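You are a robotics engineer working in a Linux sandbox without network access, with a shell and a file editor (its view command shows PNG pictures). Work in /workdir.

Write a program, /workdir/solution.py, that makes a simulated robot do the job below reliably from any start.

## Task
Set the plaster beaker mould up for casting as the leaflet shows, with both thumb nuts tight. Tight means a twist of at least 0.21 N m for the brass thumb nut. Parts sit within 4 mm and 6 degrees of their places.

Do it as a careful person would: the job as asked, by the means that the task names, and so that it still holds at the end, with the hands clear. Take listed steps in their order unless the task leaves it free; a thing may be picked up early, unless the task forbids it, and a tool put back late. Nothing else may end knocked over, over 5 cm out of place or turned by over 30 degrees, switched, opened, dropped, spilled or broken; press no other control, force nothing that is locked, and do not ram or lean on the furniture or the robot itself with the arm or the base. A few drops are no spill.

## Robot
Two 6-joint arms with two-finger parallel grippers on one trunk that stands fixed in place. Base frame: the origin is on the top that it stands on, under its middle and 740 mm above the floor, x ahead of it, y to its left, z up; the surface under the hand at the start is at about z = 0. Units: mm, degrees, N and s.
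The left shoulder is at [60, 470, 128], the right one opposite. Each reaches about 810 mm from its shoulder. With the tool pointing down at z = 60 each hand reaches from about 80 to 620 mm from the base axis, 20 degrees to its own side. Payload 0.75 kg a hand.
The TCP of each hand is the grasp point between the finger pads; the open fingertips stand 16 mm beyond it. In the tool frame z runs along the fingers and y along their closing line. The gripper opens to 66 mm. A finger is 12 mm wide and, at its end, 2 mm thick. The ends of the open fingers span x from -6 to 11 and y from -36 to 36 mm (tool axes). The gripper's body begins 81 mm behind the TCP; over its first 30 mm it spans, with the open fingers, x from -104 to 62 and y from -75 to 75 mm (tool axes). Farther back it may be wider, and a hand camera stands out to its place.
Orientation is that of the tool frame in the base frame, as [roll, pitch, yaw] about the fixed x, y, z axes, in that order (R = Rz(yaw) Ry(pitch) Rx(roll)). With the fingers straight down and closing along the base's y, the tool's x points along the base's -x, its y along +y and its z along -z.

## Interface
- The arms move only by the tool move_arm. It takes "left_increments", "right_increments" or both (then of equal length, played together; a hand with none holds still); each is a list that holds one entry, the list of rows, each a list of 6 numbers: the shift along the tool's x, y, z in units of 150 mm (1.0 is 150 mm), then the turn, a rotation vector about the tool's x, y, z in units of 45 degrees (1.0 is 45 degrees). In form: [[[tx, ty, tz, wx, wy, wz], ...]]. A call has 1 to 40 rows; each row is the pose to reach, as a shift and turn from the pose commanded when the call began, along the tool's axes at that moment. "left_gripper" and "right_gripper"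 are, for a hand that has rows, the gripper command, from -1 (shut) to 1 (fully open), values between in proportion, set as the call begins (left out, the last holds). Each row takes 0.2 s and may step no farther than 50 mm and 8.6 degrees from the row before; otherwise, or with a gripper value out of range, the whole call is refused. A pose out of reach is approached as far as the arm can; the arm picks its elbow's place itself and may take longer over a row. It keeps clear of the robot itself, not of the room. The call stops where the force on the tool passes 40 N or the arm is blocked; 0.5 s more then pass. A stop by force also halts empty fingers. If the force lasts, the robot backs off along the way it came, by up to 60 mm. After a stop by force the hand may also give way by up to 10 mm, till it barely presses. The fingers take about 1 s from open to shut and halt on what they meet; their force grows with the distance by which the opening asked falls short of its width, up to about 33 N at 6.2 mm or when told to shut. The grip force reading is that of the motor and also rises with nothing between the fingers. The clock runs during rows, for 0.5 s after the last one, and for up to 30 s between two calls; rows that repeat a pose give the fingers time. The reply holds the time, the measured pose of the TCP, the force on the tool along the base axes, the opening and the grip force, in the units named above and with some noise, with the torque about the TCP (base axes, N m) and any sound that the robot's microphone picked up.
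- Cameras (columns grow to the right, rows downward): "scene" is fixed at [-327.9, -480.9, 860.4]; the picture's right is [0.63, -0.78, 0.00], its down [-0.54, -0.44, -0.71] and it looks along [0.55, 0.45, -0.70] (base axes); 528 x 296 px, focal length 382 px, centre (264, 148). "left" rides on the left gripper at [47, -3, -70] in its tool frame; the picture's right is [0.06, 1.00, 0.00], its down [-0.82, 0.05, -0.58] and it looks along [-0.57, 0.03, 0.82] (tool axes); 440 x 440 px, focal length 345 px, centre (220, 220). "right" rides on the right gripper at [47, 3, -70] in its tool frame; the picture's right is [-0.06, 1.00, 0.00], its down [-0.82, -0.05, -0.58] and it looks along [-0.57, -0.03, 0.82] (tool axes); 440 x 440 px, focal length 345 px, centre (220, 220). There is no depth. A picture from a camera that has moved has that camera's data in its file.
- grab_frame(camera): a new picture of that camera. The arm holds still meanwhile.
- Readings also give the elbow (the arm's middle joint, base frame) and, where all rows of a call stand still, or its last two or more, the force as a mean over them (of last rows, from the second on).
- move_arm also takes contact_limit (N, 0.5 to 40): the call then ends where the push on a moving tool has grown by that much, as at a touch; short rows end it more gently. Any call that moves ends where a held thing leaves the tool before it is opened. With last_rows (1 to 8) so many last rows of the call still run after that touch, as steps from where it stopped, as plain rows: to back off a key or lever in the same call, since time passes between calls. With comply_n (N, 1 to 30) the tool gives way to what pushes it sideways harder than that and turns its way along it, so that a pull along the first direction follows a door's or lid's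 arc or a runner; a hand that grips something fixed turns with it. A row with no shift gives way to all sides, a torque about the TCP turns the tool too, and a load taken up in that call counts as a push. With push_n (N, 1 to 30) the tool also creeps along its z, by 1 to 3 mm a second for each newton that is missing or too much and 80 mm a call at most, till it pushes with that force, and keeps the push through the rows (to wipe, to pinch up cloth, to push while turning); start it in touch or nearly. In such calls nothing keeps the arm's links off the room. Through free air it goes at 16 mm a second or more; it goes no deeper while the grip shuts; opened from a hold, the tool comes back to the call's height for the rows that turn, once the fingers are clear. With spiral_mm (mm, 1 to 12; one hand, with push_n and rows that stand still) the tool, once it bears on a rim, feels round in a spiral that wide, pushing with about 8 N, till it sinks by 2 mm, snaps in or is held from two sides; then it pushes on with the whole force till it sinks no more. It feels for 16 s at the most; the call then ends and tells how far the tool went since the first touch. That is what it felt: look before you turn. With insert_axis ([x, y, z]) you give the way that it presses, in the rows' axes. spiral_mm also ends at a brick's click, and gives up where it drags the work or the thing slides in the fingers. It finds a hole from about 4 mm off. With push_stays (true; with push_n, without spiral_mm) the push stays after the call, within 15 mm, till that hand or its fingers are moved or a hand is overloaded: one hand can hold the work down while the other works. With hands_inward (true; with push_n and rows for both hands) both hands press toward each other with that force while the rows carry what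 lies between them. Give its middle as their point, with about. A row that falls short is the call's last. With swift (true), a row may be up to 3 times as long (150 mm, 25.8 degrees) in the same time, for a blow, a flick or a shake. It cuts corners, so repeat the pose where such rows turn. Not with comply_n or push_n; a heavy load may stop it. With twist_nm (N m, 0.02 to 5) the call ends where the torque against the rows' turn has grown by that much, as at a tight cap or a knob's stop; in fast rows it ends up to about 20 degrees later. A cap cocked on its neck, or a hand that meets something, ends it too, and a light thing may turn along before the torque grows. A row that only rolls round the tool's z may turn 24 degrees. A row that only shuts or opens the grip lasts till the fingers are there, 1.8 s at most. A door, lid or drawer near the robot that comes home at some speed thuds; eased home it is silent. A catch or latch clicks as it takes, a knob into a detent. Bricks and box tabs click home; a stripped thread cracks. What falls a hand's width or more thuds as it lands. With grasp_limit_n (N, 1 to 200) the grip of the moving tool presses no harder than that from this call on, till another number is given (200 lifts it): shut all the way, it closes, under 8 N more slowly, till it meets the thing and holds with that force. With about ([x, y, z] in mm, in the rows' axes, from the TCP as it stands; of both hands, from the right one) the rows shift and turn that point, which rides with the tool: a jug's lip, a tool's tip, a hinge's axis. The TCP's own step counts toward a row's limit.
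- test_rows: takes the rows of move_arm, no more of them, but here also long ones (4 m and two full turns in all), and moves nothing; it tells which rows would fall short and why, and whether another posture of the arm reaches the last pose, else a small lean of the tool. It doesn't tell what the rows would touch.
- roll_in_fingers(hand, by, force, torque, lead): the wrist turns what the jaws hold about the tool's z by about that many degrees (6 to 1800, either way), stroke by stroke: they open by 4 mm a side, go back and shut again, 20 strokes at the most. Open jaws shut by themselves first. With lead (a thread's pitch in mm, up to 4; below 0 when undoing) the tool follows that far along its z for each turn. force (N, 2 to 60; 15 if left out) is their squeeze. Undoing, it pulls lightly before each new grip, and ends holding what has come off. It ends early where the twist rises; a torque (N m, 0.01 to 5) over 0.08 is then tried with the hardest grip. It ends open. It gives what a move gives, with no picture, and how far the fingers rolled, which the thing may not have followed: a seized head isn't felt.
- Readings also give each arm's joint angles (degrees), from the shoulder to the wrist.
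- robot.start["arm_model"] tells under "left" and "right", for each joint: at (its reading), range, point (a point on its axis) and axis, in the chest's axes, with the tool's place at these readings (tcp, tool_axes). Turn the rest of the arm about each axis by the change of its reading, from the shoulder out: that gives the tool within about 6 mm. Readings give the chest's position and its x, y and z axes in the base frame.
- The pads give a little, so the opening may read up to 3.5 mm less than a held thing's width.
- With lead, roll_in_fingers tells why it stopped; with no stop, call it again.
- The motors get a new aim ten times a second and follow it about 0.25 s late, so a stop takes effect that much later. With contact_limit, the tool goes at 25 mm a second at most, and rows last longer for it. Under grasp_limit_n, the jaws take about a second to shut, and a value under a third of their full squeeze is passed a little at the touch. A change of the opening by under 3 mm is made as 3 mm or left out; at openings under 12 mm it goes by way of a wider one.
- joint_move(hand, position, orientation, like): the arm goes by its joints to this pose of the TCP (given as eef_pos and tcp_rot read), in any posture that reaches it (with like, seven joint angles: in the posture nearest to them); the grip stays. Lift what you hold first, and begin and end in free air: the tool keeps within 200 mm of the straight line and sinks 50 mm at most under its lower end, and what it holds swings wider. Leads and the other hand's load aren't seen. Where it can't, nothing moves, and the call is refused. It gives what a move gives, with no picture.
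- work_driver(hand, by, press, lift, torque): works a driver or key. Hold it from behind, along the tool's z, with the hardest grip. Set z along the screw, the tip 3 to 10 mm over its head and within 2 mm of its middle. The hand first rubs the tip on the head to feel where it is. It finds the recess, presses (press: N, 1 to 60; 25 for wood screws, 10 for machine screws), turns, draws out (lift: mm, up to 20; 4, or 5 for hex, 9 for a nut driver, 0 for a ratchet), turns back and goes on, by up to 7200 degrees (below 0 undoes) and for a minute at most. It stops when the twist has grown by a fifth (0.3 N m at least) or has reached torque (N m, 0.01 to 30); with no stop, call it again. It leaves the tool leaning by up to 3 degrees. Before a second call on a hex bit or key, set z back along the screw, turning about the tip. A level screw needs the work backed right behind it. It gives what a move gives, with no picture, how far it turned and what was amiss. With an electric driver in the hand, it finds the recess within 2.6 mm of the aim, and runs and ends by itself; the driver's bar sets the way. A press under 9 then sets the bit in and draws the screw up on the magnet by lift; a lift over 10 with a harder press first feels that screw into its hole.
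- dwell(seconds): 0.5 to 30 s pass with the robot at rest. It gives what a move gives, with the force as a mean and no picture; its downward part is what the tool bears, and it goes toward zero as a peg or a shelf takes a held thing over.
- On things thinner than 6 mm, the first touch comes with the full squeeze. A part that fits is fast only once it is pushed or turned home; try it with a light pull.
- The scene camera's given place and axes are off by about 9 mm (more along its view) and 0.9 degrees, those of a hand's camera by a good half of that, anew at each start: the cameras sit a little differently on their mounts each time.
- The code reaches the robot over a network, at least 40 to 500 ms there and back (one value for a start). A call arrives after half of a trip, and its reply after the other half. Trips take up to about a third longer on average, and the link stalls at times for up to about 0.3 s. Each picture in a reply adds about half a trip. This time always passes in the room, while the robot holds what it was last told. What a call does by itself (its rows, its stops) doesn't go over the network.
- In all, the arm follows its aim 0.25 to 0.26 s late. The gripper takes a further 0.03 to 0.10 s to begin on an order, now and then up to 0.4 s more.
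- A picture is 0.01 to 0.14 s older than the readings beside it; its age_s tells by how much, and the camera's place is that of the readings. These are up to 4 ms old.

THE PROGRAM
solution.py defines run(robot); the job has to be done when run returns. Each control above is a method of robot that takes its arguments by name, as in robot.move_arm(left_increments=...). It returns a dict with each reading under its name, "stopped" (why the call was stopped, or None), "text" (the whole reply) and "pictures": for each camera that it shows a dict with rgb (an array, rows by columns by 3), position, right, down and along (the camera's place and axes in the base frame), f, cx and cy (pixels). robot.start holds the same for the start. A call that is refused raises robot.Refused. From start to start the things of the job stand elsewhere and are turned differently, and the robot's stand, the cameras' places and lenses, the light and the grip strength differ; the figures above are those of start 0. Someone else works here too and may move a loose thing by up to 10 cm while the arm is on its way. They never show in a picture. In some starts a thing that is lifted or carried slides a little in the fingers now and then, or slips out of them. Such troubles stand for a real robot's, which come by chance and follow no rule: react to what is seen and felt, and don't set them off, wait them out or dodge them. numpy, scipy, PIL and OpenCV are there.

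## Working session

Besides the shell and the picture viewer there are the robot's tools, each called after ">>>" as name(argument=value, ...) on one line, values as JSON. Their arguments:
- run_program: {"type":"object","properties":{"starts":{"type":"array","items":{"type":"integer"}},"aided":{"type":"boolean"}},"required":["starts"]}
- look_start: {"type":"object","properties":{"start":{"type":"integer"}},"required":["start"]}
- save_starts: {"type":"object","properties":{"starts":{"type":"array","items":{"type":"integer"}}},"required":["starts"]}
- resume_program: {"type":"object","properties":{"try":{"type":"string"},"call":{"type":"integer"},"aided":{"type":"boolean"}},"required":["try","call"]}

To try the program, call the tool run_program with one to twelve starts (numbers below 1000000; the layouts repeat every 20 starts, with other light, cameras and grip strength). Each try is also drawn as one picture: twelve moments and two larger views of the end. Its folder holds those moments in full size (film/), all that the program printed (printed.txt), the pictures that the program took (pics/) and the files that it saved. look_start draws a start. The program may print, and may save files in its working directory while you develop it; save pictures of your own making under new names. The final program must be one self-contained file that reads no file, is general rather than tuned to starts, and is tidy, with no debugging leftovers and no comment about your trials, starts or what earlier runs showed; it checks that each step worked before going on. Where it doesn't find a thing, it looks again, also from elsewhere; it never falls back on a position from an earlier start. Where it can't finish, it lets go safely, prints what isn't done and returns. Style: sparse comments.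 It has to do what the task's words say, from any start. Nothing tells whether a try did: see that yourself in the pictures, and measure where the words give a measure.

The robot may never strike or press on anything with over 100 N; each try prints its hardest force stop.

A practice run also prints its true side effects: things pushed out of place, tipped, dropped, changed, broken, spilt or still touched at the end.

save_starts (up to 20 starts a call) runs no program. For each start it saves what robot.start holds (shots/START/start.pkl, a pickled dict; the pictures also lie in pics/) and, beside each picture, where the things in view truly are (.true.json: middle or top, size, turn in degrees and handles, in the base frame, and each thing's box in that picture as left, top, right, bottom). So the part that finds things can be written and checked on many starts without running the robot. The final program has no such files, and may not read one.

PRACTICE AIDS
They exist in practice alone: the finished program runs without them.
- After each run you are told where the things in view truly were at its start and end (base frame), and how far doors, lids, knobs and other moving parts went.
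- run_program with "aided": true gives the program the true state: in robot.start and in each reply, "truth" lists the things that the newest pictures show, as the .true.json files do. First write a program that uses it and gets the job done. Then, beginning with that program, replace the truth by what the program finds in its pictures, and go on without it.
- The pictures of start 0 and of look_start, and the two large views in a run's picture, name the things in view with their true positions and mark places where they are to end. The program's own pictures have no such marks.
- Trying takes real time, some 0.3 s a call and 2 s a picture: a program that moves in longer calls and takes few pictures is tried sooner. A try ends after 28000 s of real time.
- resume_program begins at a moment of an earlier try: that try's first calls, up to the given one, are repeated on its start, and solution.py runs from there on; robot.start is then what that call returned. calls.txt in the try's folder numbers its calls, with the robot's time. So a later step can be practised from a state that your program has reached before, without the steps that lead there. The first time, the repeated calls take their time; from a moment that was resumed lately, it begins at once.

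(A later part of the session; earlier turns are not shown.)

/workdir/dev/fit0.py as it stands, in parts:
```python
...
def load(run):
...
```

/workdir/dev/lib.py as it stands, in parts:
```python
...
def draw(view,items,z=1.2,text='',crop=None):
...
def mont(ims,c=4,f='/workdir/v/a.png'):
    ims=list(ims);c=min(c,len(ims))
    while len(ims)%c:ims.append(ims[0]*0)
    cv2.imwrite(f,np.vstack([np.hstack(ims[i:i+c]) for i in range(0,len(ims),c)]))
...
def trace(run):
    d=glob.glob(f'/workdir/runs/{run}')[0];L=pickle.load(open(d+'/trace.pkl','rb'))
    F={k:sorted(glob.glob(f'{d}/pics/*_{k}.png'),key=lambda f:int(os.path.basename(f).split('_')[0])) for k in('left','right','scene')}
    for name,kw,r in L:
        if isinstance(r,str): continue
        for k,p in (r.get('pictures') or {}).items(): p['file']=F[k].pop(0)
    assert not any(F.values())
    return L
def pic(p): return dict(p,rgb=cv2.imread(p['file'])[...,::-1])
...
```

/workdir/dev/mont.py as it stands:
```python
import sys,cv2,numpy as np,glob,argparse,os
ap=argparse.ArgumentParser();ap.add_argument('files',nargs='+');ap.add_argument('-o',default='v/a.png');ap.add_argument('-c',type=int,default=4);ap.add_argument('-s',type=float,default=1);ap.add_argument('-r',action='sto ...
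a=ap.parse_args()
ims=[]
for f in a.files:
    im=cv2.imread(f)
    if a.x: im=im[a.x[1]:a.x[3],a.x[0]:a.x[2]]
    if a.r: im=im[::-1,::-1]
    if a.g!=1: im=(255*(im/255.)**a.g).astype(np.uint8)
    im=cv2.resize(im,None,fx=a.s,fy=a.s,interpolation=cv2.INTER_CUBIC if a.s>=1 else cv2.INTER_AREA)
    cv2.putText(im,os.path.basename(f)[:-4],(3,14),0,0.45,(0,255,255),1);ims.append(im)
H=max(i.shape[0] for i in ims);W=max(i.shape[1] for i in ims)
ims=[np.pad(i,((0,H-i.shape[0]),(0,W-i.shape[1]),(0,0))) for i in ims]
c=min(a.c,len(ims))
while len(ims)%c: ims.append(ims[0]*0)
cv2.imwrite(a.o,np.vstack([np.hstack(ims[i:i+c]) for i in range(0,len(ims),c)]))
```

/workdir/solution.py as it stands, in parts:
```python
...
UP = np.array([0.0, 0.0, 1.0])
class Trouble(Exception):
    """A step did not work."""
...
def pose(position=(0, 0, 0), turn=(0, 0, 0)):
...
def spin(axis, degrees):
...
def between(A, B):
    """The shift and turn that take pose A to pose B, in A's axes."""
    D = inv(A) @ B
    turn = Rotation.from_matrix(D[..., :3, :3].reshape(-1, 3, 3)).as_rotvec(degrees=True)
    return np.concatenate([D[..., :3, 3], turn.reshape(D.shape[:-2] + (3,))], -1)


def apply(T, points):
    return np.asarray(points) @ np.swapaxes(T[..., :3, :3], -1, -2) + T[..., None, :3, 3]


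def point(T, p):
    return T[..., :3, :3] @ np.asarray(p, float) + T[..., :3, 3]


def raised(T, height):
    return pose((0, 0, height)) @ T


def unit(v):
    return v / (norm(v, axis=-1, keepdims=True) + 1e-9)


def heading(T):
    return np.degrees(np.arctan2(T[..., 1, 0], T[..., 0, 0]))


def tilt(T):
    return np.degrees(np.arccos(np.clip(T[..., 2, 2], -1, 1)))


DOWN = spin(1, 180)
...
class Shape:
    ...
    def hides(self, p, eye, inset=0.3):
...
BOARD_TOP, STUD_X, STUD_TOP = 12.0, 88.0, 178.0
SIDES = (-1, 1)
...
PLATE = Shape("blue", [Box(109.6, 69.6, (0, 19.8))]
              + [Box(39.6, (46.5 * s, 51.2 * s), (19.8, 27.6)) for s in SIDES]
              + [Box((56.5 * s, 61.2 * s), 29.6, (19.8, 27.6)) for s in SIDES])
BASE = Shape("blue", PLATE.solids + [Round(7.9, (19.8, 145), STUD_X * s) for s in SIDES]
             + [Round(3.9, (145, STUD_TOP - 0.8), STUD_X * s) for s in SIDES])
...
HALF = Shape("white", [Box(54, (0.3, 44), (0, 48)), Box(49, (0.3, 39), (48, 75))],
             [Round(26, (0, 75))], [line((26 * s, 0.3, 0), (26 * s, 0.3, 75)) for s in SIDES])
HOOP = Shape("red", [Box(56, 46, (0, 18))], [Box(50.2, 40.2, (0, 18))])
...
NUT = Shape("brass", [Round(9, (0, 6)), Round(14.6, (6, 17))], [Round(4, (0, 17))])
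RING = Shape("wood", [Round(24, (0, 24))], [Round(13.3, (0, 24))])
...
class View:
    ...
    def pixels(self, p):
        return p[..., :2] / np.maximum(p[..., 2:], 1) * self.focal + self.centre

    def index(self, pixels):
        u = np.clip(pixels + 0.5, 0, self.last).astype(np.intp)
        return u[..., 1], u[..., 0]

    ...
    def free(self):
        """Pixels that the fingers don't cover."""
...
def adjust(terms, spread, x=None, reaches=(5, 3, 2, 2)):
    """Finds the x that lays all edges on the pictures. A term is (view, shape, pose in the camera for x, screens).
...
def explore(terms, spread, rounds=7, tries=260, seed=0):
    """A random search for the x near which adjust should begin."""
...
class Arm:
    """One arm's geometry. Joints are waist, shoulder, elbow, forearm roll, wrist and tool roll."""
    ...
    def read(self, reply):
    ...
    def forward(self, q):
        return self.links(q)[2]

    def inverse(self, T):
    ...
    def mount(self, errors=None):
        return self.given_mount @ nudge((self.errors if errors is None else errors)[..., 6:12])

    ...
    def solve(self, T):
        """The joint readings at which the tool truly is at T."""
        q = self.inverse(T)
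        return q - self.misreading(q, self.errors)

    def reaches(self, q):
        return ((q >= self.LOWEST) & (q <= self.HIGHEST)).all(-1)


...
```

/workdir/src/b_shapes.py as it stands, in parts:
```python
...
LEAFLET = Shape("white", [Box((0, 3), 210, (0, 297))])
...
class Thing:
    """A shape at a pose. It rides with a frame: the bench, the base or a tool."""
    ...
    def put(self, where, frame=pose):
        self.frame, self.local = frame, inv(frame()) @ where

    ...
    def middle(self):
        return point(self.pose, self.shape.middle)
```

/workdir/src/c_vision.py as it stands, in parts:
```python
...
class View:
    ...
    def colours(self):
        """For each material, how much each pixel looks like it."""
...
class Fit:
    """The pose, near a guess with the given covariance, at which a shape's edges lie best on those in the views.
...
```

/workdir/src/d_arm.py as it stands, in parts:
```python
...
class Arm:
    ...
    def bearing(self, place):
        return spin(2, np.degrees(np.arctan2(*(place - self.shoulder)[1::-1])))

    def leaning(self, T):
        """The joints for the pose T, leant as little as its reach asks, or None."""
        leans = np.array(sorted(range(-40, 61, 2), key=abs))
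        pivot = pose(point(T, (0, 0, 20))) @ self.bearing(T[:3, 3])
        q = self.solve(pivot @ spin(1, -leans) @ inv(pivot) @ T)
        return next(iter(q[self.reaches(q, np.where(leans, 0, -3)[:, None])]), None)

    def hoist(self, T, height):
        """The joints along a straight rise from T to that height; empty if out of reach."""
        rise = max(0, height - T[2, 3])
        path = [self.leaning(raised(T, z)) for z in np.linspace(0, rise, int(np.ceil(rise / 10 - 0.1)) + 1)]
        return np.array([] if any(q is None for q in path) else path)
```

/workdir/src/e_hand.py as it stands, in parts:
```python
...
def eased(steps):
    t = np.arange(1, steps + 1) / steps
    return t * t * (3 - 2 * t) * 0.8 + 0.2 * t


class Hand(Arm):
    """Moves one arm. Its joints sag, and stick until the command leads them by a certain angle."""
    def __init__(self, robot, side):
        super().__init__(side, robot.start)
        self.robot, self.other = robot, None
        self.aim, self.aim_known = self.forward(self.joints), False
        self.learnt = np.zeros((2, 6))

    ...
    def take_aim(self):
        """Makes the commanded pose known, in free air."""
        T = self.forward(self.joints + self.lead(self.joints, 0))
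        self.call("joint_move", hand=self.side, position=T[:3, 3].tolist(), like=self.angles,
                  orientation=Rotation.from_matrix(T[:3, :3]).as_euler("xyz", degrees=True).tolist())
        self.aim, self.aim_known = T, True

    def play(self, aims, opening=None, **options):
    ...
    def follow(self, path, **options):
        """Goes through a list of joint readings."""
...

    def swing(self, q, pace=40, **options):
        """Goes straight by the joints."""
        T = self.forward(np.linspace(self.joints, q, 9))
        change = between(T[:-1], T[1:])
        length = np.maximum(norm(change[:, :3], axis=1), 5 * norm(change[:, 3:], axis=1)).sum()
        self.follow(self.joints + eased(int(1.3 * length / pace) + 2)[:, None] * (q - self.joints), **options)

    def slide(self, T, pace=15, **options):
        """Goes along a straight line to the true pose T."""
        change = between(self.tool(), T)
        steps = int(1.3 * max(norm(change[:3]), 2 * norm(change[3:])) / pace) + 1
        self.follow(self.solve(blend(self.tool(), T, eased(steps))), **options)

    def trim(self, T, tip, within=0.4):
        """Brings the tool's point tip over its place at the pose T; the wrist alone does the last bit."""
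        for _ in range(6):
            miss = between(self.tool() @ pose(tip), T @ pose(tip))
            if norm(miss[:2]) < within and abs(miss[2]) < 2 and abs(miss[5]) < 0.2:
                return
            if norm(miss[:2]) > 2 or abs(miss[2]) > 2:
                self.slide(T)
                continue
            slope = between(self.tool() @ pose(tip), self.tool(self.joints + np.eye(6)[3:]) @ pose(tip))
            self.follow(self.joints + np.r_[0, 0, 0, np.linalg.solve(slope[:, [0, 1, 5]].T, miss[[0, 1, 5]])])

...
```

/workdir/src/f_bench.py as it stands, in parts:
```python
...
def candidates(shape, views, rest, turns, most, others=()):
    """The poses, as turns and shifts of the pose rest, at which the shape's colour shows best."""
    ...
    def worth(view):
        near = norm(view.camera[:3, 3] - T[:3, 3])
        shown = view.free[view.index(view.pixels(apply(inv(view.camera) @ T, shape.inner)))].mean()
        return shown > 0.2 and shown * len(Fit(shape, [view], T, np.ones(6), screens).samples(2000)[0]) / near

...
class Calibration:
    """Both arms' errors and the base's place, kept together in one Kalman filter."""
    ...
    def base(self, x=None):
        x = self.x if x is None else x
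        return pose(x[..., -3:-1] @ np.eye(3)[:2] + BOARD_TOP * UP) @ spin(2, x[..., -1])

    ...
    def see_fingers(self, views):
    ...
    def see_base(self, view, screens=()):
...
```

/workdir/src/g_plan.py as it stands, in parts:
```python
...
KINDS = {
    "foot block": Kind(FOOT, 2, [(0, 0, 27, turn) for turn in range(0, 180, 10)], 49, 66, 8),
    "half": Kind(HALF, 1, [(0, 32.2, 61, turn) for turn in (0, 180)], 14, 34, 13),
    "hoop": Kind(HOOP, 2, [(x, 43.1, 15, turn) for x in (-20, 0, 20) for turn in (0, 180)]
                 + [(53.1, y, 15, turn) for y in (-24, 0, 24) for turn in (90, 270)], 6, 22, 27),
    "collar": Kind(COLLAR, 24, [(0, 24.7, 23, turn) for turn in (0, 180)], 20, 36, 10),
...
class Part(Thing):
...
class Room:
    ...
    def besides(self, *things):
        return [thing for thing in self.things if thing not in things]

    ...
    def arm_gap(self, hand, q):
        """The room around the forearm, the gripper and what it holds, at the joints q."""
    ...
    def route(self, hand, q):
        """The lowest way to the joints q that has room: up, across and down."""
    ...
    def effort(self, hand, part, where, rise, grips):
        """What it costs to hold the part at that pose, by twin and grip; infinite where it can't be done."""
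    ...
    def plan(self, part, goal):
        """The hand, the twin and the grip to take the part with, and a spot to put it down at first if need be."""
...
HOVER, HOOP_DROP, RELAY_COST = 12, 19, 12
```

```bash
cd /workdir && python3 - <<'E'
s=open('src/e_hand.py').read()
s=s.replace("self.robot, self.other = robot, None","self.robot, self.other, self.held = robot, None, None")
a=s.index('    def swing(');b=s.index('    def slide(')
s=s[:a]+'''    def swing(self, *legs, pace=40, **options):
        """Goes along legs of joint readings, slowing down at the end of each."""
        path = [self.joints]
        for leg in filter(len, legs):
            corners = np.vstack([path[-1], leg])
            T = self.forward(np.linspace(corners[:-1], corners[1:], 9))
            change = between(T[:-1], T[1:])
            way = np.r_[0, np.maximum(norm(change[..., :3], axis=2), 5 * norm(change[..., 3:], axis=2)).sum(0).cumsum()]
            if way[-1] > 0.5:
                stops = way[-1] * eased(int(1.3 * way[-1] / pace) + 2)
                path += list(np.transpose([np.interp(stops, way, joint) for joint in corners.T]))
        self.follow(path[1:] or path, **options)

'''+s[b:]
a=s.index('    def trim(')
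s=s[:a]+'''    def steer(self, miss):
        """The shift of the command that takes a small miss out. The waist's slack has to be crossed for it."""
        frame = spin(2, self.joints[0])[:3, :3]
        out, aside, _ = miss @ frame
        way = np.sign(aside) * (abs(aside) > 0.3)
        slack = np.radians(self.joints[0] + 0.15 * way - self.inverse(self.aim)[0])
        slack *= norm((self.aim[:3, 3] - self.shoulder)[:2])
        return frame @ (0.7 * out, way * max(way * (aside + slack), 0.7 * abs(aside)), 0)

    def lower(self, T, tip, guided, until, firm=5.0):
        """Steps down to the height until over the pose T, or till it bears on something, and gives the height reached.

        Above the height guided, the tool's point tip is kept over its place.
        """
        forces = []
        for _ in range(60):
            miss = point(T, tip) - point(self.tool(), tip)
            height = -miss[2]
            if height < until + 0.5 or forces and self.force[2] > np.median(forces) + firm:
                break
            forces.append(self.force[2])
            shift = self.steer(np.clip(miss, -2, 2)) * (height > guided) - np.clip(height - until, 1, 2.5) * UP
            self.play([pose(shift) @ self.aim])
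        return height

    def grip(self, opening, **options):
        for _ in range(5):
            before = self.width
            self.play([self.aim] * 4, opening, **options)
            if abs(self.width - before) < 1.5:
                return

    def look(self):
        view = View(self, self.robot.grab_frame(camera=self.side)["pictures"][self.side])
        self.joints = view.joints
        return view

    def posture(self, bearing, radius, height, lean):
        """Joints for a pose around the shoulder; the bearing counts toward the other arm."""
        turn = spin(2, -np.sign(self.shoulder[1]) * bearing)
        return self.inverse(pose(self.shoulder * (1, 1, 0)) @ turn @ pose((radius, 0, height)) @ spin(1, -lean) @ DOWN)


'''
open('src/e_hand.py','w').write(s)
E
cat > src/h_eyes.py <<'E'
# ---------------------------------------------------------------- looking

REST = (0, 200, 300, -18)
SURVEY = [(35, 200, 300, -18), (70, 200, 300, -18), (70, 380, 290, -10), (48, 380, 290, -10), (25, 350, 290, -14)]
GOOD_FIT = 0.52


def upright(T, about):
    """The pose T, turned about that point of it till its z is up."""
    centre, axis = pose(point(T, about)), unit(np.cross(T[:3, 2], UP))
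    return centre @ pose(turn=axis * tilt(T)) @ inv(centre) @ T


class Scout(Room):
    """Moves the cameras about and keeps the room's picture up to date."""

    def __init__(self, hands):
        super().__init__(hands)
        self.calibration = Calibration(hands)
        self.base = Thing(BASE, self.calibration.base(), self.calibration.base)

    def go(self, hand, q, **options):
        if q is None or not hand.reaches(q, -2):
            raise Trouble(f"a place is out of the {hand.side} arm's reach")
        if abs(hand.other.joints - hand.other.posture(*REST)).max() > 10:
            self.travel(hand.other, hand.other.posture(*REST))
        self.travel(hand, q, **options)

    def travel(self, hand, q, **options):
        up, down = self.route(hand, q)
        if not hand.aim_known:
            hand.swing(up, down[:1], **options)
            hand.take_aim()
            up = []
        hand.swing(up, down[:1], down[1:], **options)

    def view_of(self, hand, target, distances, worth):
        """Looks at the target from the free place that is worth most, by its camera pose and joints."""
        lean, sway, roll, distance = np.array(list(product(range(-20, 50, 5), range(-30, 31, 10),
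                                                           range(-135, 136, 45), distances))).T
        T = hand.bearing(target) @ spin(1, -lean) @ spin(0, sway) @ DOWN @ spin(2, roll)
        cameras = T @ hand.mount()
        T[:, :3, 3] = target - cameras[:, :3, 3] - distance[:, None] * (cameras[:, :3, :3] @ (0, -0.12, 0.99))
        q = hand.solve(T)
        q = q[hand.reaches(q, 8)]
        for k in np.argsort(-worth(hand.camera(q), q))[:300]:
            if self.arm_gap(hand, q[k]) > 35:
                self.go(hand, q[k])
                return [hand.look()]
        return []

    def survey(self):
        views = []
        for hand in self.hands:
            rest = hand.posture(*REST)
            hand.swing([np.r_[hand.joints[0], rest[1:5], hand.joints[5]]], [rest])
            hand.take_aim()
        for hand in self.hands:
            for place in SURVEY:
                hand.swing([hand.posture(*place)])
                views.append(hand.look())
            hand.swing([hand.posture(*REST)])
            self.calibration.see_fingers(views[-len(SURVEY):])
        return views

    def find_base(self, views):
        found = candidates(PLATE, views, pose(BOARD_TOP * UP), range(0, 180, 4), 1)
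        if not found:
            raise Trouble("the base is not in sight")
        self.calibration.x[-3:] = *found[0][1][:2, 3], heading(found[0][1])
        self.things.append(self.base)
        leaflet = search(LEAFLET, views, self.things, [spin(1, 27)], range(-20, 21, 2), [20, 20, 3, 1, 1, 3], 4)
        if leaflet:
            self.things.append(Thing(LEAFLET, leaflet.pose))
        close = []
        for hand, (roll, lean) in product(self.hands, [(-135, 25), (-45, 10), (45, 10), (135, 25)]):
            for view in self.view_of(hand, point(self.base.pose, 48 * UP), (300, 330, 360), lambda _, q: -abs(
                    q[:, 5] - roll) - abs(180 - q[:, [1, 2, 4]].sum(1) - lean) - 0.4 * abs(q[:, 3])):
                close.append((view, self.calibration.see_base(view)))
        for view in [view for view, fit in close if not fit] + views:
            self.calibration.see_base(view)
        if {view.arm for view, fit in close if fit} != set(self.hands):
            raise Trouble("the base doesn't show clearly")
        views += [view for view, _ in close]
        self.level += list(apply(self.base.pose, PLATE.inner)[:, :2])

    def find_label(self, views):
        """Turns the base's frame so that the label is on its -y side."""
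        faces = np.array([[(x, 69.8 * side, z) for x in range(-40, 41, 5) for z in (8, 12)] for side in SIDES])

        def size(cameras, side):
            eye = point(inv(self.base.pose) @ cameras, (0, 0, 0)) - (0, 70 * side, 10)
            return 7000 * side * eye[..., 1] / norm(eye, axis=-1) ** 2

        for attempt in range(5):
            vote = 0
            for view, (side, face) in product(views, zip(SIDES, faces)):
                camera, spots = view.camera, apply(self.base.pose, face)
                at = view.index(view.pixels(apply(inv(camera), spots)))
                shown = view.free[at]
                for thing in self.besides(self.base):
                    shown &= ~thing.shape.hides(apply(inv(thing.pose), spots), point(inv(thing.pose), camera[:3, 3]), -3)
                vote += side * max(0, size(camera, side) - 5) * (shown * (2 * view.colours["blue"][at] - 1)).mean()
            if abs(vote) > 1.5:
                self.calibration.x[-1] += 180 * (vote < 0)
                return
            side = SIDES[(self.base.pose[0, 1] < 0) ^ (attempt // 2 % 2)]
            target = point(self.base.pose, (0, 70 * side, 10))
            hand = sorted(self.hands, key=lambda h: -size(pose(h.shoulder), side))[attempt % 2]
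            views += self.view_of(hand, target, (220, 270, 320), lambda cameras, _: size(cameras, side))
        raise Trouble("the base's label doesn't show")

    def search(self, shape, turns, views, others):
        fit = search(shape, views, others, [pose(BOARD_TOP * UP)], turns, [5, 5, 4, 20, 20, 1] if shape is NUT else [5, 5, 4, 6, 6, 5])
        return self.levelled(fit, others) if fit and fit.quality > GOOD_FIT else None

    def levelled(self, fit, others):
        """The fitted pose, or the level one next to it if that suits as well."""
        level = Fit(fit.shape, [view for view, _, _ in fit.views], upright(fit.pose, fit.shape.hi * UP),
                    [3, 3, 3, 0.2, 0.2, fit.doubt[5, 5] ** 0.5], others).adjust()
        return level.pose if level.quality > fit.quality - 0.04 else fit.pose

    def find_parts(self, views, names):
        parts = []
        for name in names:
            kind = KINDS[name]
            where = self.search(kind.shape, kind.turns, views, self.things)
            if where is None:
                raise Trouble(f"the {name} is not in sight")
            parts.append(Part(name, where))
            self.things.append(parts[-1])
            if name == "funnel":
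                where = self.search(RING, [0], views, self.things)
                self.things += [] if where is None else [Thing(RING, where)]
        self.level += [thing.middle[:2] for thing in self.things if tilt(thing.pose) < 2 and thing.pose[2, 3] > 8]
        return parts

    def refit(self, part, views, shift, turn):
        doubt = [shift] * 3 + [turn, turn, turn if len(part.kind.turns) > 1 else 0.01]
        fits = [Fit(part.shape, views, part.pose, doubt, self.besides(part)) for _ in range(3)]
        return max([fits[0].adjust((8, 5, 3, 2))] + [fits[k].explore(seed=k).adjust() for k in (1, 2)],
                   key=lambda fit: fit.quality - 0.005 * fit.x @ inv(fit.doubt) @ fit.x)


E
cat > src/i_job.py <<'E'
# ---------------------------------------------------------------- the job

STEPS = [("foot block", "foot block", pose((0, 0, 20))),
         ("rear half", "half", pose((0, 0, 40))),
         ("front half", "half", pose((0, 0, 40), (0, 0, 180))),
         ("hoop", "hoop", pose((0, 0, 88))),
         ("collar", "collar", pose((0, 0, 105))),
         ("bar", "bar", pose((0, 0, 146))),
         ("first nut", "nut", pose((STUD_X, 0, 158))),
         ("second nut", "nut", pose((-STUD_X, 0, 158))),
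         ("funnel", "funnel", pose((0, 0, 138)))]


class Job(Scout):
    def take(self, hand, part, grip):
        kind, views = part.kind, []
        for height in (90, 32):
            self.go(hand, hand.leaning(raised(part.pose @ pose(32 * UP) @ grip, height - 32)), opening=kind.opening)
            views.append(hand.look())
            fit = self.refit(part, views, 3, 4)
            if fit.quality < 0.4:
                raise Trouble(f"the {part.name} isn't where it was")
            part.put(self.levelled(fit, self.besides(part)))
        hand.slide(part.pose @ pose(24 * UP) @ grip)
        hand.slide(part.pose @ grip, 8)
        hand.grip(0, grasp_limit_n=kind.squeeze)
        if not -5 < hand.width - kind.width < 3:
            raise Trouble(f"the grip missed the {part.name}")
        hand.held = part
        part.put(part.pose, hand.tool)
        part.local[1, 3] -= (part.local @ grip)[1, 3]
        hand.slide(raised(hand.tool(), 25), 8)
        self.see_held(hand, hand.look())

    def see_held(self, hand, view):
        fit = self.refit(hand.held, [view], 2, 3)
        hand.held.put(fit.pose, hand.tool)

    def set_down(self, hand, goal, entry, until=-8):
        part, kind = hand.held, hand.held.kind
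        costs = self.effort(hand, part, raised(goal(), max(until, 0)), entry + HOVER - max(until, 0), inv(part.local)[None])
        twin = kind.twins[costs.argmin()]
        aside = 5 * (part.shape is HALF)

        def tool(height, out=0):
            return goal() @ pose((0, out, height)) @ twin @ inv(part.local)

        self.go(hand, hand.leaning(tool(entry + HOVER + 20 + 50 * (part.shape is HALF), aside)), pace=30)
        view = hand.look()
        self.see_held(hand, view)
        self.calibration.see_base(view, self.besides(self.base))
        hand.slide(tool(entry + HOVER, aside), 10)
        height = hand.lower(tool(0), part.local[:3, 3], 3 if aside else entry - 2, until)
        if height > until + 0.5:
            hand.play([raised(hand.aim, 2)])
        hand.grip(kind.opening)
        hand.held = None
        part.put(part.pose)
        hand.swing(hand.hoist(hand.tool(), hand.tool()[2, 3] + 60)[1:], pace=15)
        return height

    def install(self, part, seat):
        def goal():
            return self.base.pose @ seat

        for _ in range(3):
            hand, grip, spot = self.plan(part, goal())
            self.take(hand, part, grip)
            if spot is None:
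                break
            self.set_down(hand, lambda: spot, 0, -16)
        height = self.set_down(hand, goal, part.kind.entry, HOOP_DROP if part.shape is HOOP else -8)
        view = hand.look()
        self.calibration.see_base(view, self.besides(self.base))
        if part.shape is HOOP:
            part.put(raised(part.pose, -height))
        part.put(self.refit(part, [view], 2, 2).pose, self.base.frame)
        print(part.name, hand.side, round(height, 1), between(goal(), part.pose)[:3].round(1), round(tilt(part.pose), 1))

    def work(self):
        views = self.survey()
        self.find_base(views)
        self.loose = self.find_parts(views, ["foot block", "half", "half", "collar", "bar", "hoop", "funnel", "nut", "nut"])
        self.find_label(views)
        for _, name, seat in STEPS[:7]:
            part = next(part for part in self.loose if part.name == name)
            self.loose.remove(part)
            self.install(part, seat)


def run(robot):
    hands = [Hand(robot, side) for side in ("left", "right")]
    hands[0].other, hands[1].other = hands[::-1]
    Job(hands).work()
E
cat > dev/tail.py <<'E'

import pickle as _pk, time as _tm, traceback as _tb
_L=[];_F=[]
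class _Rec:
    def __init__(s,robot):
        s._r=robot;s.start=robot.start;s.Refused=robot.Refused;_L.append(('start',{},s._slim(robot.start)))
    def _slim(s,r):
        r=dict(r)
        if r.get('pictures'): r['pictures']={k:{a:b for a,b in p.items() if a!='rgb'} for k,p in r['pictures'].items()}
        return r
    def __getattr__(s,name):
        f=getattr(s._r,name)
        def g(**kw):
            import sys;fr=sys._getframe(1);who=[]
            while fr and fr.f_code.co_name!='run': who.append(fr.f_code.co_name);fr=fr.f_back
            try: r=f(**kw)
            except s.Refused as e:
                _L.append((name,kw,str(e)));raise
            _L.append((name,kw,dict(s._slim(r),who=who)));return r
        return g
def _wrap(cls,name,after):
    f=getattr(cls,name)
    def w(*a,**k):
        r=f(*a,**k);after(r,*a);return r
    setattr(cls,name,w)
def _sn(shape): return next(k for k,v in globals().items() if v is shape)
def _fit(tag,f):
    if f is None: _F.append(dict(tag=tag,n=len(_L)-1,shape=None));return
    _F.append(dict(tag=tag,n=len(_L)-1,shape=_sn(f.shape),pose=f.pose,guess=f.guess,q=f.quality,support=f.support,count=f.count,x=f.x,doubt=f.doubt,cal=_J[0].calibration.x.copy(),
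        balance=[h.balance for h in _J[0].hands],things=[(_sn(t.shape),t.pose) for t in _J[0].things],views=[(v.n,v.width) for v,b,s in f.views]))
def _who():
    import sys;return sys._getframe(3).f_code.co_name
_J=[]
_wrap(View,'__init__',lambda r,s,*a:setattr(s,'n',len(_L)-1))
_wrap(Scout,'__init__',lambda r,s,*a:_J.append(s))
_wrap(Scout,'refit',lambda r,*a:_fit(_who(),r))
_wrap(Calibration,'see_base',lambda r,*a:_fit('base',r))
_run=run
def run(robot):
    try: _run(_Rec(robot))
    except Exception: print(_tb.format_exc()[-700:])
    finally: _pk.dump(_L,open('trace.pkl','wb'));_pk.dump(_F,open('fits.pkl','wb'))
E
cat > dev/build.sh <<'E'
cd /workdir; cat src/*.py "$@" > solution.py; python3 -m py_compile solution.py
E
sh dev/build.sh dev/tail.py
```

```text
(no output)
```

>>> run_program(starts=[1,12,13], aided=true)

```text
start 1: the program ran to its end; ended at 94 s after 45 calls; force stops 0; side effects: none; picture: runs/013_start1/film.png
truly, at the start (base frame, mm): mould clamp base middle [281.0, 10.0, 101.0], turned -169.0 degrees; plaster foot block middle [401.0, 339.0, 29.0], turned 103.0 degrees; plaster mould half middle [302.0, 315.0, 50.0], turned -90.0 degrees; plaster mould half middle [119.0, 285.0, 38.0], turned -87.0 degrees; mould hoop middle [336.0, -332.0, 21.0], turned -102.0 degrees; plaster pouring collar middle [425.0, 200.0, 28.0], turned -90.0 degrees; wooden clamp bar middle [214.0, -297.0, 18.0], turned 73.0 degrees; slip funnel middle [467.0, -66.0, 39.0], turned 74.0 degrees; brass thumb nut middle [279.0, -134.0, 21.0], turned 135.0 degrees; brass thumb nut middle [319.0, -236.0, 21.0], turned -103.0 degrees; mould board middle [325.0, 25.0, 6.0], turned -90.0 degrees; wooden funnel ring middle [415.0,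 -150.0, 24.0], turned -90.0 degrees; mould leaflet middle [590.0, 295.0, 133.0], turned -90.0 degrees
truly, at the end (base frame, mm): mould clamp base middle [281.0, 10.0, 101.0], turned -169.0 degrees; plaster foot block middle [401.0, 339.0, 29.0], turned 103.0 degrees; plaster mould half middle [302.0, 315.0, 50.0], turned -90.0 degrees; plaster mould half middle [119.0, 285.0, 38.0], turned -87.0 degrees; mould hoop middle [336.0, -332.0, 21.0], turned -102.0 degrees; plaster pouring collar middle [425.0, 200.0, 28.0], turned -90.0 degrees; wooden clamp bar middle [214.0, -297.0, 18.0], turned 73.0 degrees; slip funnel middle [467.0, -66.0, 39.0], turned 74.0 degrees; brass thumb nut middle [279.0, -134.0, 21.0], turned 135.0 degrees; brass thumb nut middle [319.0, -236.0, 21.0], turned -103.0 degrees; orange t-shirt middle [309.0, 571.0, 35.0], its own corners (two of the hem, then the upper outer ends) [[229.0, 576.0, 2.0], [306.0, 595.0, 2.0], [326.0, 471.0, 1.0], [249.0, 643.0, 3.0]], the middle of its top edge [402.0, 519.0, 2.0], 18% lying open; mould board middle [325.0, 25.0, 6.0], turned -90.0 degrees; wooden funnel ring middle [415.0, -150.0, 24.0], turned -90.0 degrees; mould leaflet middle [590.0, 295.0, 133.0], turned -90.0 degrees
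Traceback (most recent call last):
  File "solution.py", line 1282, in run
    try: _run(_Rec(robot))
         ~~~~^^^^^^^^^^^^^
  File "solution.py", line 1242, in run
    Job(hands).work()
    ~~~~~~~~~~~~~~~^^
  File "solution.py", line 1231, in work
    self.loose = self.find_parts(views, ["foot block", "half", "half", "collar", "bar", "hoop", "funnel", "nut", "nut"])
                 ~~~~~~~~~~~~~~~^^^^^^^^^^^^^^^^^^^^^^^^^^^^^^^^^^^^^^^^^^^^^^^^^^^^^^^^^^^^^^^^^^^^^^^^^^^^^^^^^^^^^^^^
  File "solution.py", line 1133, in find_parts
    raise Trouble(f"the {name} is not in sight")
<run_path>.Trouble: the half is not in sight

start 12: the program ran to its end; ended at 94 s after 45 calls; force stops 0; side effects: none; picture: runs/013_start12/film.png
truly, at the start (base frame, mm): mould clamp base middle [266.0, -14.0, 101.0], turned 73.0 degrees; plaster foot block middle [425.0, 327.0, 29.0], turned -178.0 degrees; plaster mould half middle [302.0, 315.0, 50.0], turned -90.0 degrees; plaster mould half middle [171.0, 316.0, 50.0], turned -102.0 degrees; mould hoop middle [401.0, -305.0, 21.0], turned -19.0 degrees; plaster pouring collar middle [390.0, 191.0, 28.0], turned -94.0 degrees; wooden clamp bar middle [122.0, -215.0, 15.0], turned 22.0 degrees; slip funnel middle [415.0, -150.0, 43.0], turned -90.0 degrees; brass thumb nut middle [403.0, 21.0, 21.0], turned 3.0 degrees; brass thumb nut middle [264.0, -226.0, 21.0], turned 108.0 degrees; mould board middle [325.0, 25.0, 6.0], turned -90.0 degrees; wooden funnel ring middle [415.0, -150.0, 24.0], turned -90.0 degrees; mould leaflet middle [590.0, 295.0, 133.0], turned -90.0 degrees
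truly, at the end (base frame, mm): mould clamp base middle [266.0, -14.0, 101.0], turned 73.0 degrees; plaster foot block middle [425.0, 327.0, 29.0], turned -178.0 degrees; plaster mould half middle [302.0, 315.0, 50.0], turned -90.0 degrees; plaster mould half middle [171.0, 316.0, 50.0], turned -102.0 degrees; mould hoop middle [401.0, -305.0, 21.0], turned -19.0 degrees; plaster pouring collar middle [390.0, 191.0, 28.0], turned -94.0 degrees; wooden clamp bar middle [122.0, -215.0, 15.0], turned 22.0 degrees; slip funnel middle [415.0, -150.0, 43.0], turned -90.0 degrees; brass thumb nut middle [403.0, 21.0, 21.0], turned 3.0 degrees; brass thumb nut middle [264.0, -226.0, 21.0], turned 108.0 degrees; orange t-shirt middle [309.0, 571.0, 35.0], its own corners (two of the hem, then the upper outer ends) [[229.0, 576.0, 2.0], [306.0, 595.0, 2.0], [326.0, 471.0, 1.0], [249.0, 643.0, 3.0]], the middle of its top edge [402.0, 519.0, 2.0], 18% lying open; mould board middle [325.0, 25.0, 6.0], turned -90.0 degrees; wooden funnel ring middle [415.0, -150.0, 24.0], turned -90.0 degrees; mould leaflet middle [590.0, 295.0, 133.0], turned -90.0 degrees
Traceback (most recent call last):
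  File "solution.py", line 1282, in run
    try: _run(_Rec(robot))
         ~~~~^^^^^^^^^^^^^
  File "solution.py", line 1242, in run
    Job(hands).work()
    ~~~~~~~~~~~~~~~^^
  File "solution.py", line 1231, in work
    self.loose = self.find_parts(views, ["foot block", "half", "half", "collar", "bar", "hoop", "funnel", "nut", "nut"])
                 ~~~~~~~~~~~~~~~^^^^^^^^^^^^^^^^^^^^^^^^^^^^^^^^^^^^^^^^^^^^^^^^^^^^^^^^^^^^^^^^^^^^^^^^^^^^^^^^^^^^^^^^
  File "solution.py", line 1133, in find_parts
    raise Trouble(f"the {name} is not in sight")
<run_path>.Trouble: the half is not in sight

start 13: the program ran to its end; ended at 115 s after 56 calls; force stops 0; side effects: none; picture: runs/013_start13/film.png
truly, at the start (base frame, mm): mould clamp base middle [296.0, 4.0, 101.0], turned -1.0 degrees; plaster foot block middle [400.0, 312.0, 29.0], turned -90.0 degrees; plaster mould half middle [305.0, 356.0, 50.0], turned 81.0 degrees; plaster mould half middle [164.0, 268.0, 50.0], turned 168.0 degrees; mould hoop middle [455.0, -333.0, 18.0], turned -165.0 degrees; plaster pouring collar middle [315.0, 177.0, 28.0], turned -145.0 degrees; wooden clamp bar middle [137.0, -213.0, 15.0], turned 118.0 degrees; slip funnel middle [407.0, -153.0, 43.0], turned -90.0 degrees; brass thumb nut middle [276.0, -102.0, 21.0], turned -107.0 degrees; brass thumb nut middle [328.0, -292.0, 21.0], turned -91.0 degrees; wooden funnel ring middle [407.0, -153.0, 24.0], turned -90.0 degrees; mould board middle [316.0, 22.0, 6.0], turned -90.0 degrees; mould leaflet middle [599.0, 320.0, 133.0], turned -90.0 degrees
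truly, at the end (base frame, mm): mould clamp base middle [296.0, 4.0, 101.0], turned -1.0 degrees; plaster foot block middle [400.0, 312.0, 29.0], turned -89.0 degrees; plaster mould half middle [305.0, 356.0, 50.0], turned 81.0 degrees; plaster mould half middle [164.0, 268.0, 50.0], turned 168.0 degrees; mould hoop middle [455.0, -333.0, 18.0], turned -165.0 degrees; plaster pouring collar middle [315.0, 177.0, 28.0], turned -145.0 degrees; wooden clamp bar middle [137.0, -213.0, 15.0], turned 118.0 degrees; brass thumb nut middle [328.0, -292.0, 21.0], turned -91.0 degrees; mould leaflet middle [599.0, 320.0, 133.0], turned -90.0 degrees; orange t-shirt middle [309.0, 571.0, 35.0], its own corners (two of the hem, then the upper outer ends) [[229.0, 576.0, 2.0], [306.0, 595.0, 2.0], [326.0, 471.0, 1.0], [249.0, 643.0, 3.0]], the middle of its top edge [402.0, 519.0, 2.0], 18% lying open; mould board middle [316.0, 22.0, 6.0], turned -90.0 degrees
8)
    ~~~~~~~~~~^^^^^^^^^^^^^^^^^^^^^^^^^^^^
  File "solution.py", line 665, in slide
    self.follow(self.solve(blend(self.tool(), T, eased(steps))), **options)
    ~~~~~~~~~~~^^^^^^^^^^^^^^^^^^^^^^^^^^^^^^^^^^^^^^^^^^^^^^^^^^^^^^^^^^^^
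  File "solution.py", line 642, in follow
    self.play(self.forward([*commands[0 if slack else 1:], *[commands[-1]] * int(rest)]), **options)
    ~~~~~~~~~^^^^^^^^^^^^^^^^^^^^^^^^^^^^^^^^^^^^^^^^^^^^^^^^^^^^^^^^^^^^^^^^^^^^^^^^^^^^^^^^^^^^^^^
  File "solution.py", line 631, in play
    raise Stopped(reply["stopped"] or "out of reach")
<run_path>.Stopped: stopped in row 7 (left hand): the held thing left the tool; the commanded pose is now the measured one
```

```bash
cd /workdir && cat > dev/show.py <<'E'
# usage: show.py RUN [from] [to] [-l list only] [-z zoom] [-t tag] : overlays of the fits
exec(open('/workdir/dev/lib.py').read())
import argparse
ap=argparse.ArgumentParser();ap.add_argument('run');ap.add_argument('a',type=int,nargs='?',default=0);ap.add_argument('b',type=int,nargs='?',default=10**6);ap.add_argument('-l',action='store_true');ap.add_argument('-z',type=float,default=.9);ap.add_argument('-c',type=int,default=4);ap.add_argument('-t',default='');ap.add_argument('-s',default='');ap.add_argument('-p',action='store_true');ap.add_argument('-q',action='store_true');A=ap.parse_args()
I=[]
for run in sorted(glob.glob('/workdir/runs/'+A.run)):
  run=os.path.basename(run);L=trace(run);F=pickle.load(open(f'/workdir/runs/{run}/fits.pkl','rb'));arms={h:Arm(h,L[0][2]) for h in('left','right')};C=Calibration(list(arms.values()))
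  for n,(name,kw,r) in enumerate(L):
    if isinstance(r,str):continue
    if name!='grab_frame':
        if 'left_width' in r:[a.read(r) for a in arms.values()]
        continue
    if not A.a<=n<=A.b or kw['camera']=='scene':continue
    v=View(arms[kw['camera']],pic(r['pictures'][kw['camera']]));fs=[f for f in F if f['shape'] and f['views'][-1][0]==n]
    if (A.t or A.s) and not any(A.t in f['tag'] and A.s in f['shape'] for f in fs):continue
    items=[];txt=''
    for f in fs:
        C.x[:]=f['cal'];b=inv(v.camera);sh=globals()[f['shape']];P=C.base() if sh is BASE else f['pose']
        items.append((sh,b@P,[(globals()[s],b@T) for s,T in f['things'] if not(s==f['shape'] and norm(T-f['guess'])<1e-6) and not (s=='BASE' and sh is BASE)]));txt+=' %s %d/%d/%d'%(f['shape'],100*f['q'],100*f['support'],f['count'])
        if sh is not BASE: txt+=' '+str(f['x'].round(1))
    if not A.q: print(n,[w for w in r['who'] if w not in('look','w')][0],txt)
    I.append(draw(v,[] if A.p else items,A.z,run[9:]+':%d'%n))
if not A.l: mont(I[:24],A.c)
E
python3 dev/show.py 013_start13 45; tail -12 runs/013_start13/calls.txt | cut -c1-200; python3 dev/mont.py runs/013_start13/film/* -o v/b.png -c 4 -s 0.7; ls runs/013_start13/film
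```

```text
45 view_of  BASE 88/88/260
49 take  FOOT 80/80/260 [-0.1 -0.7  0.5  1.8  1.  -0.6]
51 take  FOOT 73/73/498 [ 0.  -0.1 -0.3  0.1 -0.5  0.2]
45 87.6 s grab_frame
46 99.4 s move_arm
47 102.2 s move_arm
48 105.1 s move_arm
49 105.2 s grab_frame
50 106.7 s move_arm
51 106.8 s grab_frame
52 107.9 s move_arm
53 109.5 s move_arm
54 111.2 s move_arm
55 112.6 s move_arm
56 114.8 s move_arm
00_0s.png
01_5s.png
02_19s.png
03_26s.png
04_33s.png
05_52s.png
06_61s.png
07_79s.png
08_88s.png
09_99s.png
10_111s.png
11_115s.png
```

View /workdir/v/a.png

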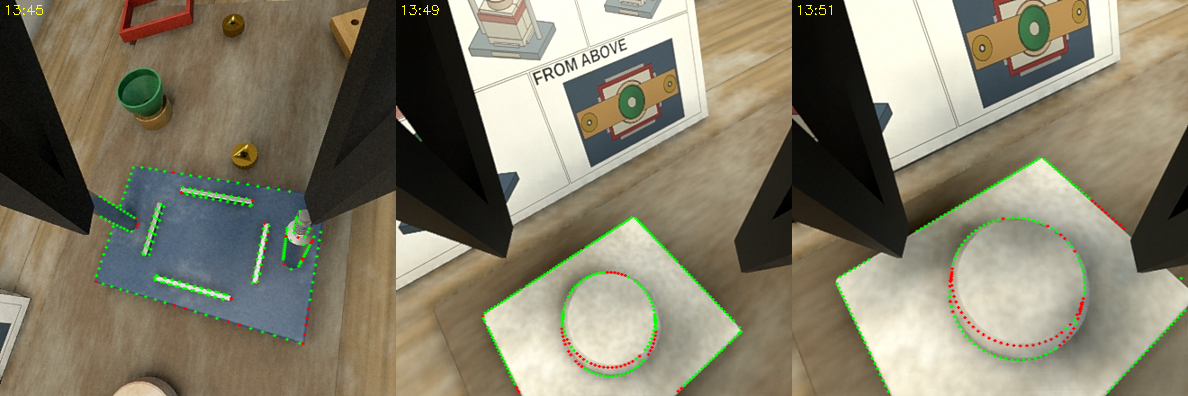

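```bash
cd /workdir && cat > dev/log.py <<'E'
# usage: log.py RUN from to : readings per call (true tool pose by the latest calibration)
exec(open('/workdir/dev/lib.py').read())
run=sys.argv[1];a,b=int(sys.argv[2]),int(sys.argv[3]);L=pickle.load(open(f'/workdir/runs/{run}/trace.pkl','rb'));F=[f for f in pickle.load(open(f'/workdir/runs/{run}/fits.pkl','rb')) if f['shape']]
st=L[0][2] if 'arm_model' in L[0][2] and L[0][2].get('pictures') else pickle.load(open('/workdir/shots/0/start.pkl','rb'))
arms={h:Arm(h,st) for h in('left','right')};C=Calibration(list(arms.values()));h='left'
for n,(name,kw,r) in enumerate(L):
    h=kw.get('hand') or kw.get('camera') or ('left' if 'left_increments' in kw else 'right' if 'right_increments' in kw else h)
    if not a<=n<=b:continue
    if isinstance(r,str):print(n,name,r);continue
    who=[w for w in r['who'] if w not in('call','play','follow','w')][:2]
    if name=='grab_frame':
        print(n,'pic',*[(t['centre'],t['yaw'],t['tilt']) for t in r.get('truth') or [] if len(sys.argv)>4 and sys.argv[4] in t['name']]);continue
    f=[f for f in F if f['n']<n]
    if f:C.x[:]=f[-1]['cal']
    A=arms[h];A.read(r);T=A.tool();print(n,h[0],'/'.join(who),T[:3,3].round(1),'t%.0f'%tilt(T@DOWN),'F',A.force.round(1),'Tz',A.torque[2],'w',A.width,r[h+'_grasp_force'],(r['stopped'] or '')[:70],r.get('sound') or r.get('sounds') or '')
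E
python3 dev/log.py 013_start13 49 56 foot; python3 - <<'E'
import pickle
L=pickle.load(open('/workdir/runs/013_start13/trace.pkl','rb'));print(L[-1][2]['text'][:400]);print(L[-1][2].keys())
E
python3 dev/mont.py runs/013_start13/film/1[01]* -c 2 -s 3 -x 150 40 330 160
```

```text
49 pic ([400.0, 312.0, 29.0], -90.0, 0)
50 l swing/travel [400.3 313.3  85. ] t2 F [0.6 0.  2.8] Tz 0.01 w 66.0 0.0  
51 pic ([400.0, 312.0, 29.0], -90.0, 0)
52 l slide/take [400.3 311.2  76.6] t2 F [ 0.7 -0.7  2.8] Tz -0.01 w 66.0 0.1  
53 l slide/take [399.1 310.9  52.2] t2 F [ 0.8 -0.8  2.6] Tz -0.01 w 66.0 0.1  
54 l grip/take [399.3 310.6  51.7] t2 F [ 1.1 -0.2  3.9] Tz -0.03 w 49.4 32.1  
55 l grip/take [399.3 310.6  51.7] t2 F [ 0.9 -0.4  5.1] Tz -0.06 w 49.4 32.2  
56 l slide/take [399.6 310.8  76.8] t2 F [ 1.3  0.  -0.8] Tz 0.02 w 0.0 24.6 stopped in row 7 (left hand): the held thing left the tool; the comman 
time_s: 114.8
left_eef_pos: [403.3, 308.4, 75.4]
left_tcp_rot: [-178.1, 0.9, 136.8]
left_wrist_force: [1.3, 0.0, -0.8]
left_torque: [-0.05, 0.05, 0.02]
left_width: 0.0
left_grasp_force: 24.6
left_joint angles: [24.1, 10.3, 0.0, 107.0, 2.4, 62.5, -20.3]
left_elbow: [162.2, 423.9, 413.0]
right_eef_pos: [261.1, -470.0, 299.6]
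right_tcp_rot: [-180.0, -17.9, 179.9]
right_wrist_force: [-0.8, 0.2, -0.5]

dict_keys(['stopped', 'text', 'time_s', 'left_eef_pos', 'left_tcp_rot', 'left_wrist_force', 'left_torque', 'left_width', 'left_grasp_force', 'left_joint angles', 'left_elbow', 'right_eef_pos', 'right_tcp_rot', 'right_wrist_force', 'right_torque', 'right_width', 'right_grasp_force', 'right_joint angles', 'right_elbow', "left joints allow a turn about the tool's z of", 'chest position', 'chest axes', 'stopped in row 7 (left hand)', 'truth', 'pictures', 'who'])
```

View /workdir/v/a.png

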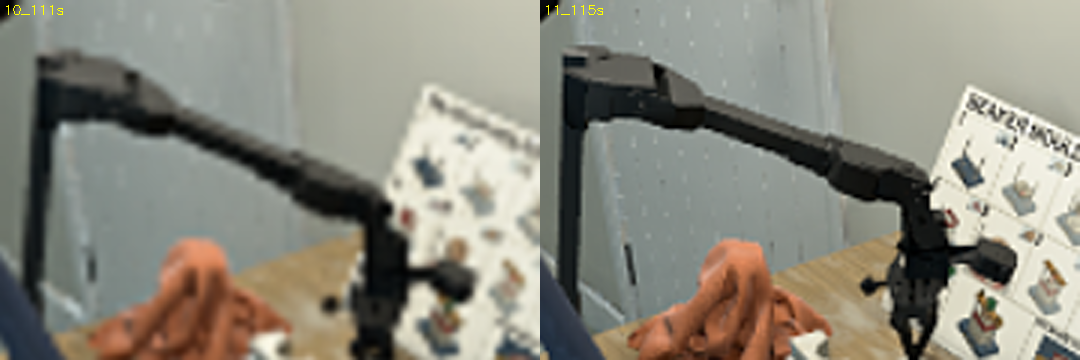

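```bash
cd /workdir && cat > solution.py <<'E'
def run(robot):
    def mv(dz,n,g=None,**k):
        if g is not None:k['left_gripper']=g
        r=robot.move_arm(left_increments=[[[0,0,dz/150*(i+1)/n,0,0,0] for i in range(n)]],**k)
        print(dz,g,r['left_eef_pos'][2],r['left_wrist_force'][2],r['left_width'],r['left_grasp_force'],(r['stopped'] or '')[:18]);return r
    for d in (0,2,2):
        mv(d,2);z=mv(0,6,-1)['left_eef_pos'][2];robot.grab_frame(camera='left');mv(-12,4);r=mv(-12,4);robot.grab_frame(camera='left');r=mv(0,15)
        if r['left_width']<10: mv(0,6,1)
        mv(r['left_eef_pos'][2]-z+(6 if r['left_width']>10 else 3),8);mv(0,6,1)
E
```

```text
(no output)
```

>>> resume_program(try="013_start13", call=53)

```text
start 13: the program ran to its end; ended at 154 s after 28 calls; force stops 0; side effects: none; picture: runs/014_start13/film.png
truly, at the start (base frame, mm): mould clamp base middle [296.0, 4.0, 101.0], turned -1.0 degrees; plaster foot block middle [400.0, 312.0, 29.0], turned -90.0 degrees; plaster mould half middle [305.0, 356.0, 50.0], turned 81.0 degrees; plaster mould half middle [164.0, 268.0, 50.0], turned 168.0 degrees; mould hoop middle [455.0, -333.0, 18.0], turned -165.0 degrees; plaster pouring collar middle [315.0, 177.0, 28.0], turned -145.0 degrees; wooden clamp bar middle [137.0, -213.0, 15.0], turned 118.0 degrees; slip funnel middle [407.0, -153.0, 43.0], turned -90.0 degrees; brass thumb nut middle [276.0, -102.0, 21.0], turned -107.0 degrees; brass thumb nut middle [328.0, -292.0, 21.0], turned -91.0 degrees; wooden funnel ring middle [407.0, -153.0, 24.0], turned -90.0 degrees; mould board middle [316.0, 22.0, 6.0], turned -90.0 degrees; mould leaflet middle [599.0, 320.0, 133.0], turned -90.0 degrees
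truly, at the end (base frame, mm): mould clamp base middle [296.0, 4.0, 101.0], turned -1.0 degrees; plaster foot block middle [386.0, 300.0, 29.0], turned -87.0 degrees; plaster mould half middle [305.0, 356.0, 50.0], turned 81.0 degrees; plaster mould half middle [164.0, 268.0, 50.0], turned 168.0 degrees; mould hoop middle [455.0, -333.0, 18.0], turned -165.0 degrees; plaster pouring collar middle [315.0, 177.0, 28.0], turned -145.0 degrees; wooden clamp bar middle [137.0, -213.0, 15.0], turned 118.0 degrees; brass thumb nut middle [328.0, -292.0, 21.0], turned -91.0 degrees; mould leaflet middle [599.0, 320.0, 133.0], turned -90.0 degrees; orange t-shirt middle [309.0, 571.0, 35.0], its own corners (two of the hem, then the upper outer ends) [[229.0, 576.0, 2.0], [306.0, 595.0, 2.0], [326.0, 471.0, 1.0], [249.0, 643.0, 3.0]], the middle of its top edge [402.0, 519.0, 2.0], 18% lying open; mould board middle [316.0, 22.0, 6.0], turned -90.0 degrees
0 None 50.6 3.7 66.0 0.0 
0 -1 50.4 4.8 49.4 31.7 
-12 None 51.5 -4.7 49.4 31.1 
-12 None 56.0 -6.2 49.4 31.8 
0 None 56.1 -5.9 49.4 31.3 
11.700000000000003 None 55.3 -1.4 49.4 31.5 
0 1 54.6 -0.2 66.0 0.0 
2 None 54.5 0.9 66.0 0.0 
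0 -1 54.2 3.2 49.4 31.8 
-12 None 55.6 -6.0 49.4 31.6 
-12 None 65.7 -6.4 49.4 31.8 
0 None 65.9 -6.9 49.4 32.1 
17.700000000000003 None 61.3 -0.8 49.4 31.9 
0 1 61.3 0.7 66.0 0.1 
2 None 61.3 2.0 66.0 0.1 
0 -1 61.6 3.5 0.0 22.1 
-12 None 63.7 -3.6 0.0 22.2 
-12 None 72.9 -3.3 0.0 21.7 
0 None 73.0 -3.9 0.0 22.4 
0 1 74.3 -2.8 65.8 0.0 
14.399999999999999 None 70.2 1.7 65.8 0.0 
0 1 70.2 1.7 65.8 0.1
```

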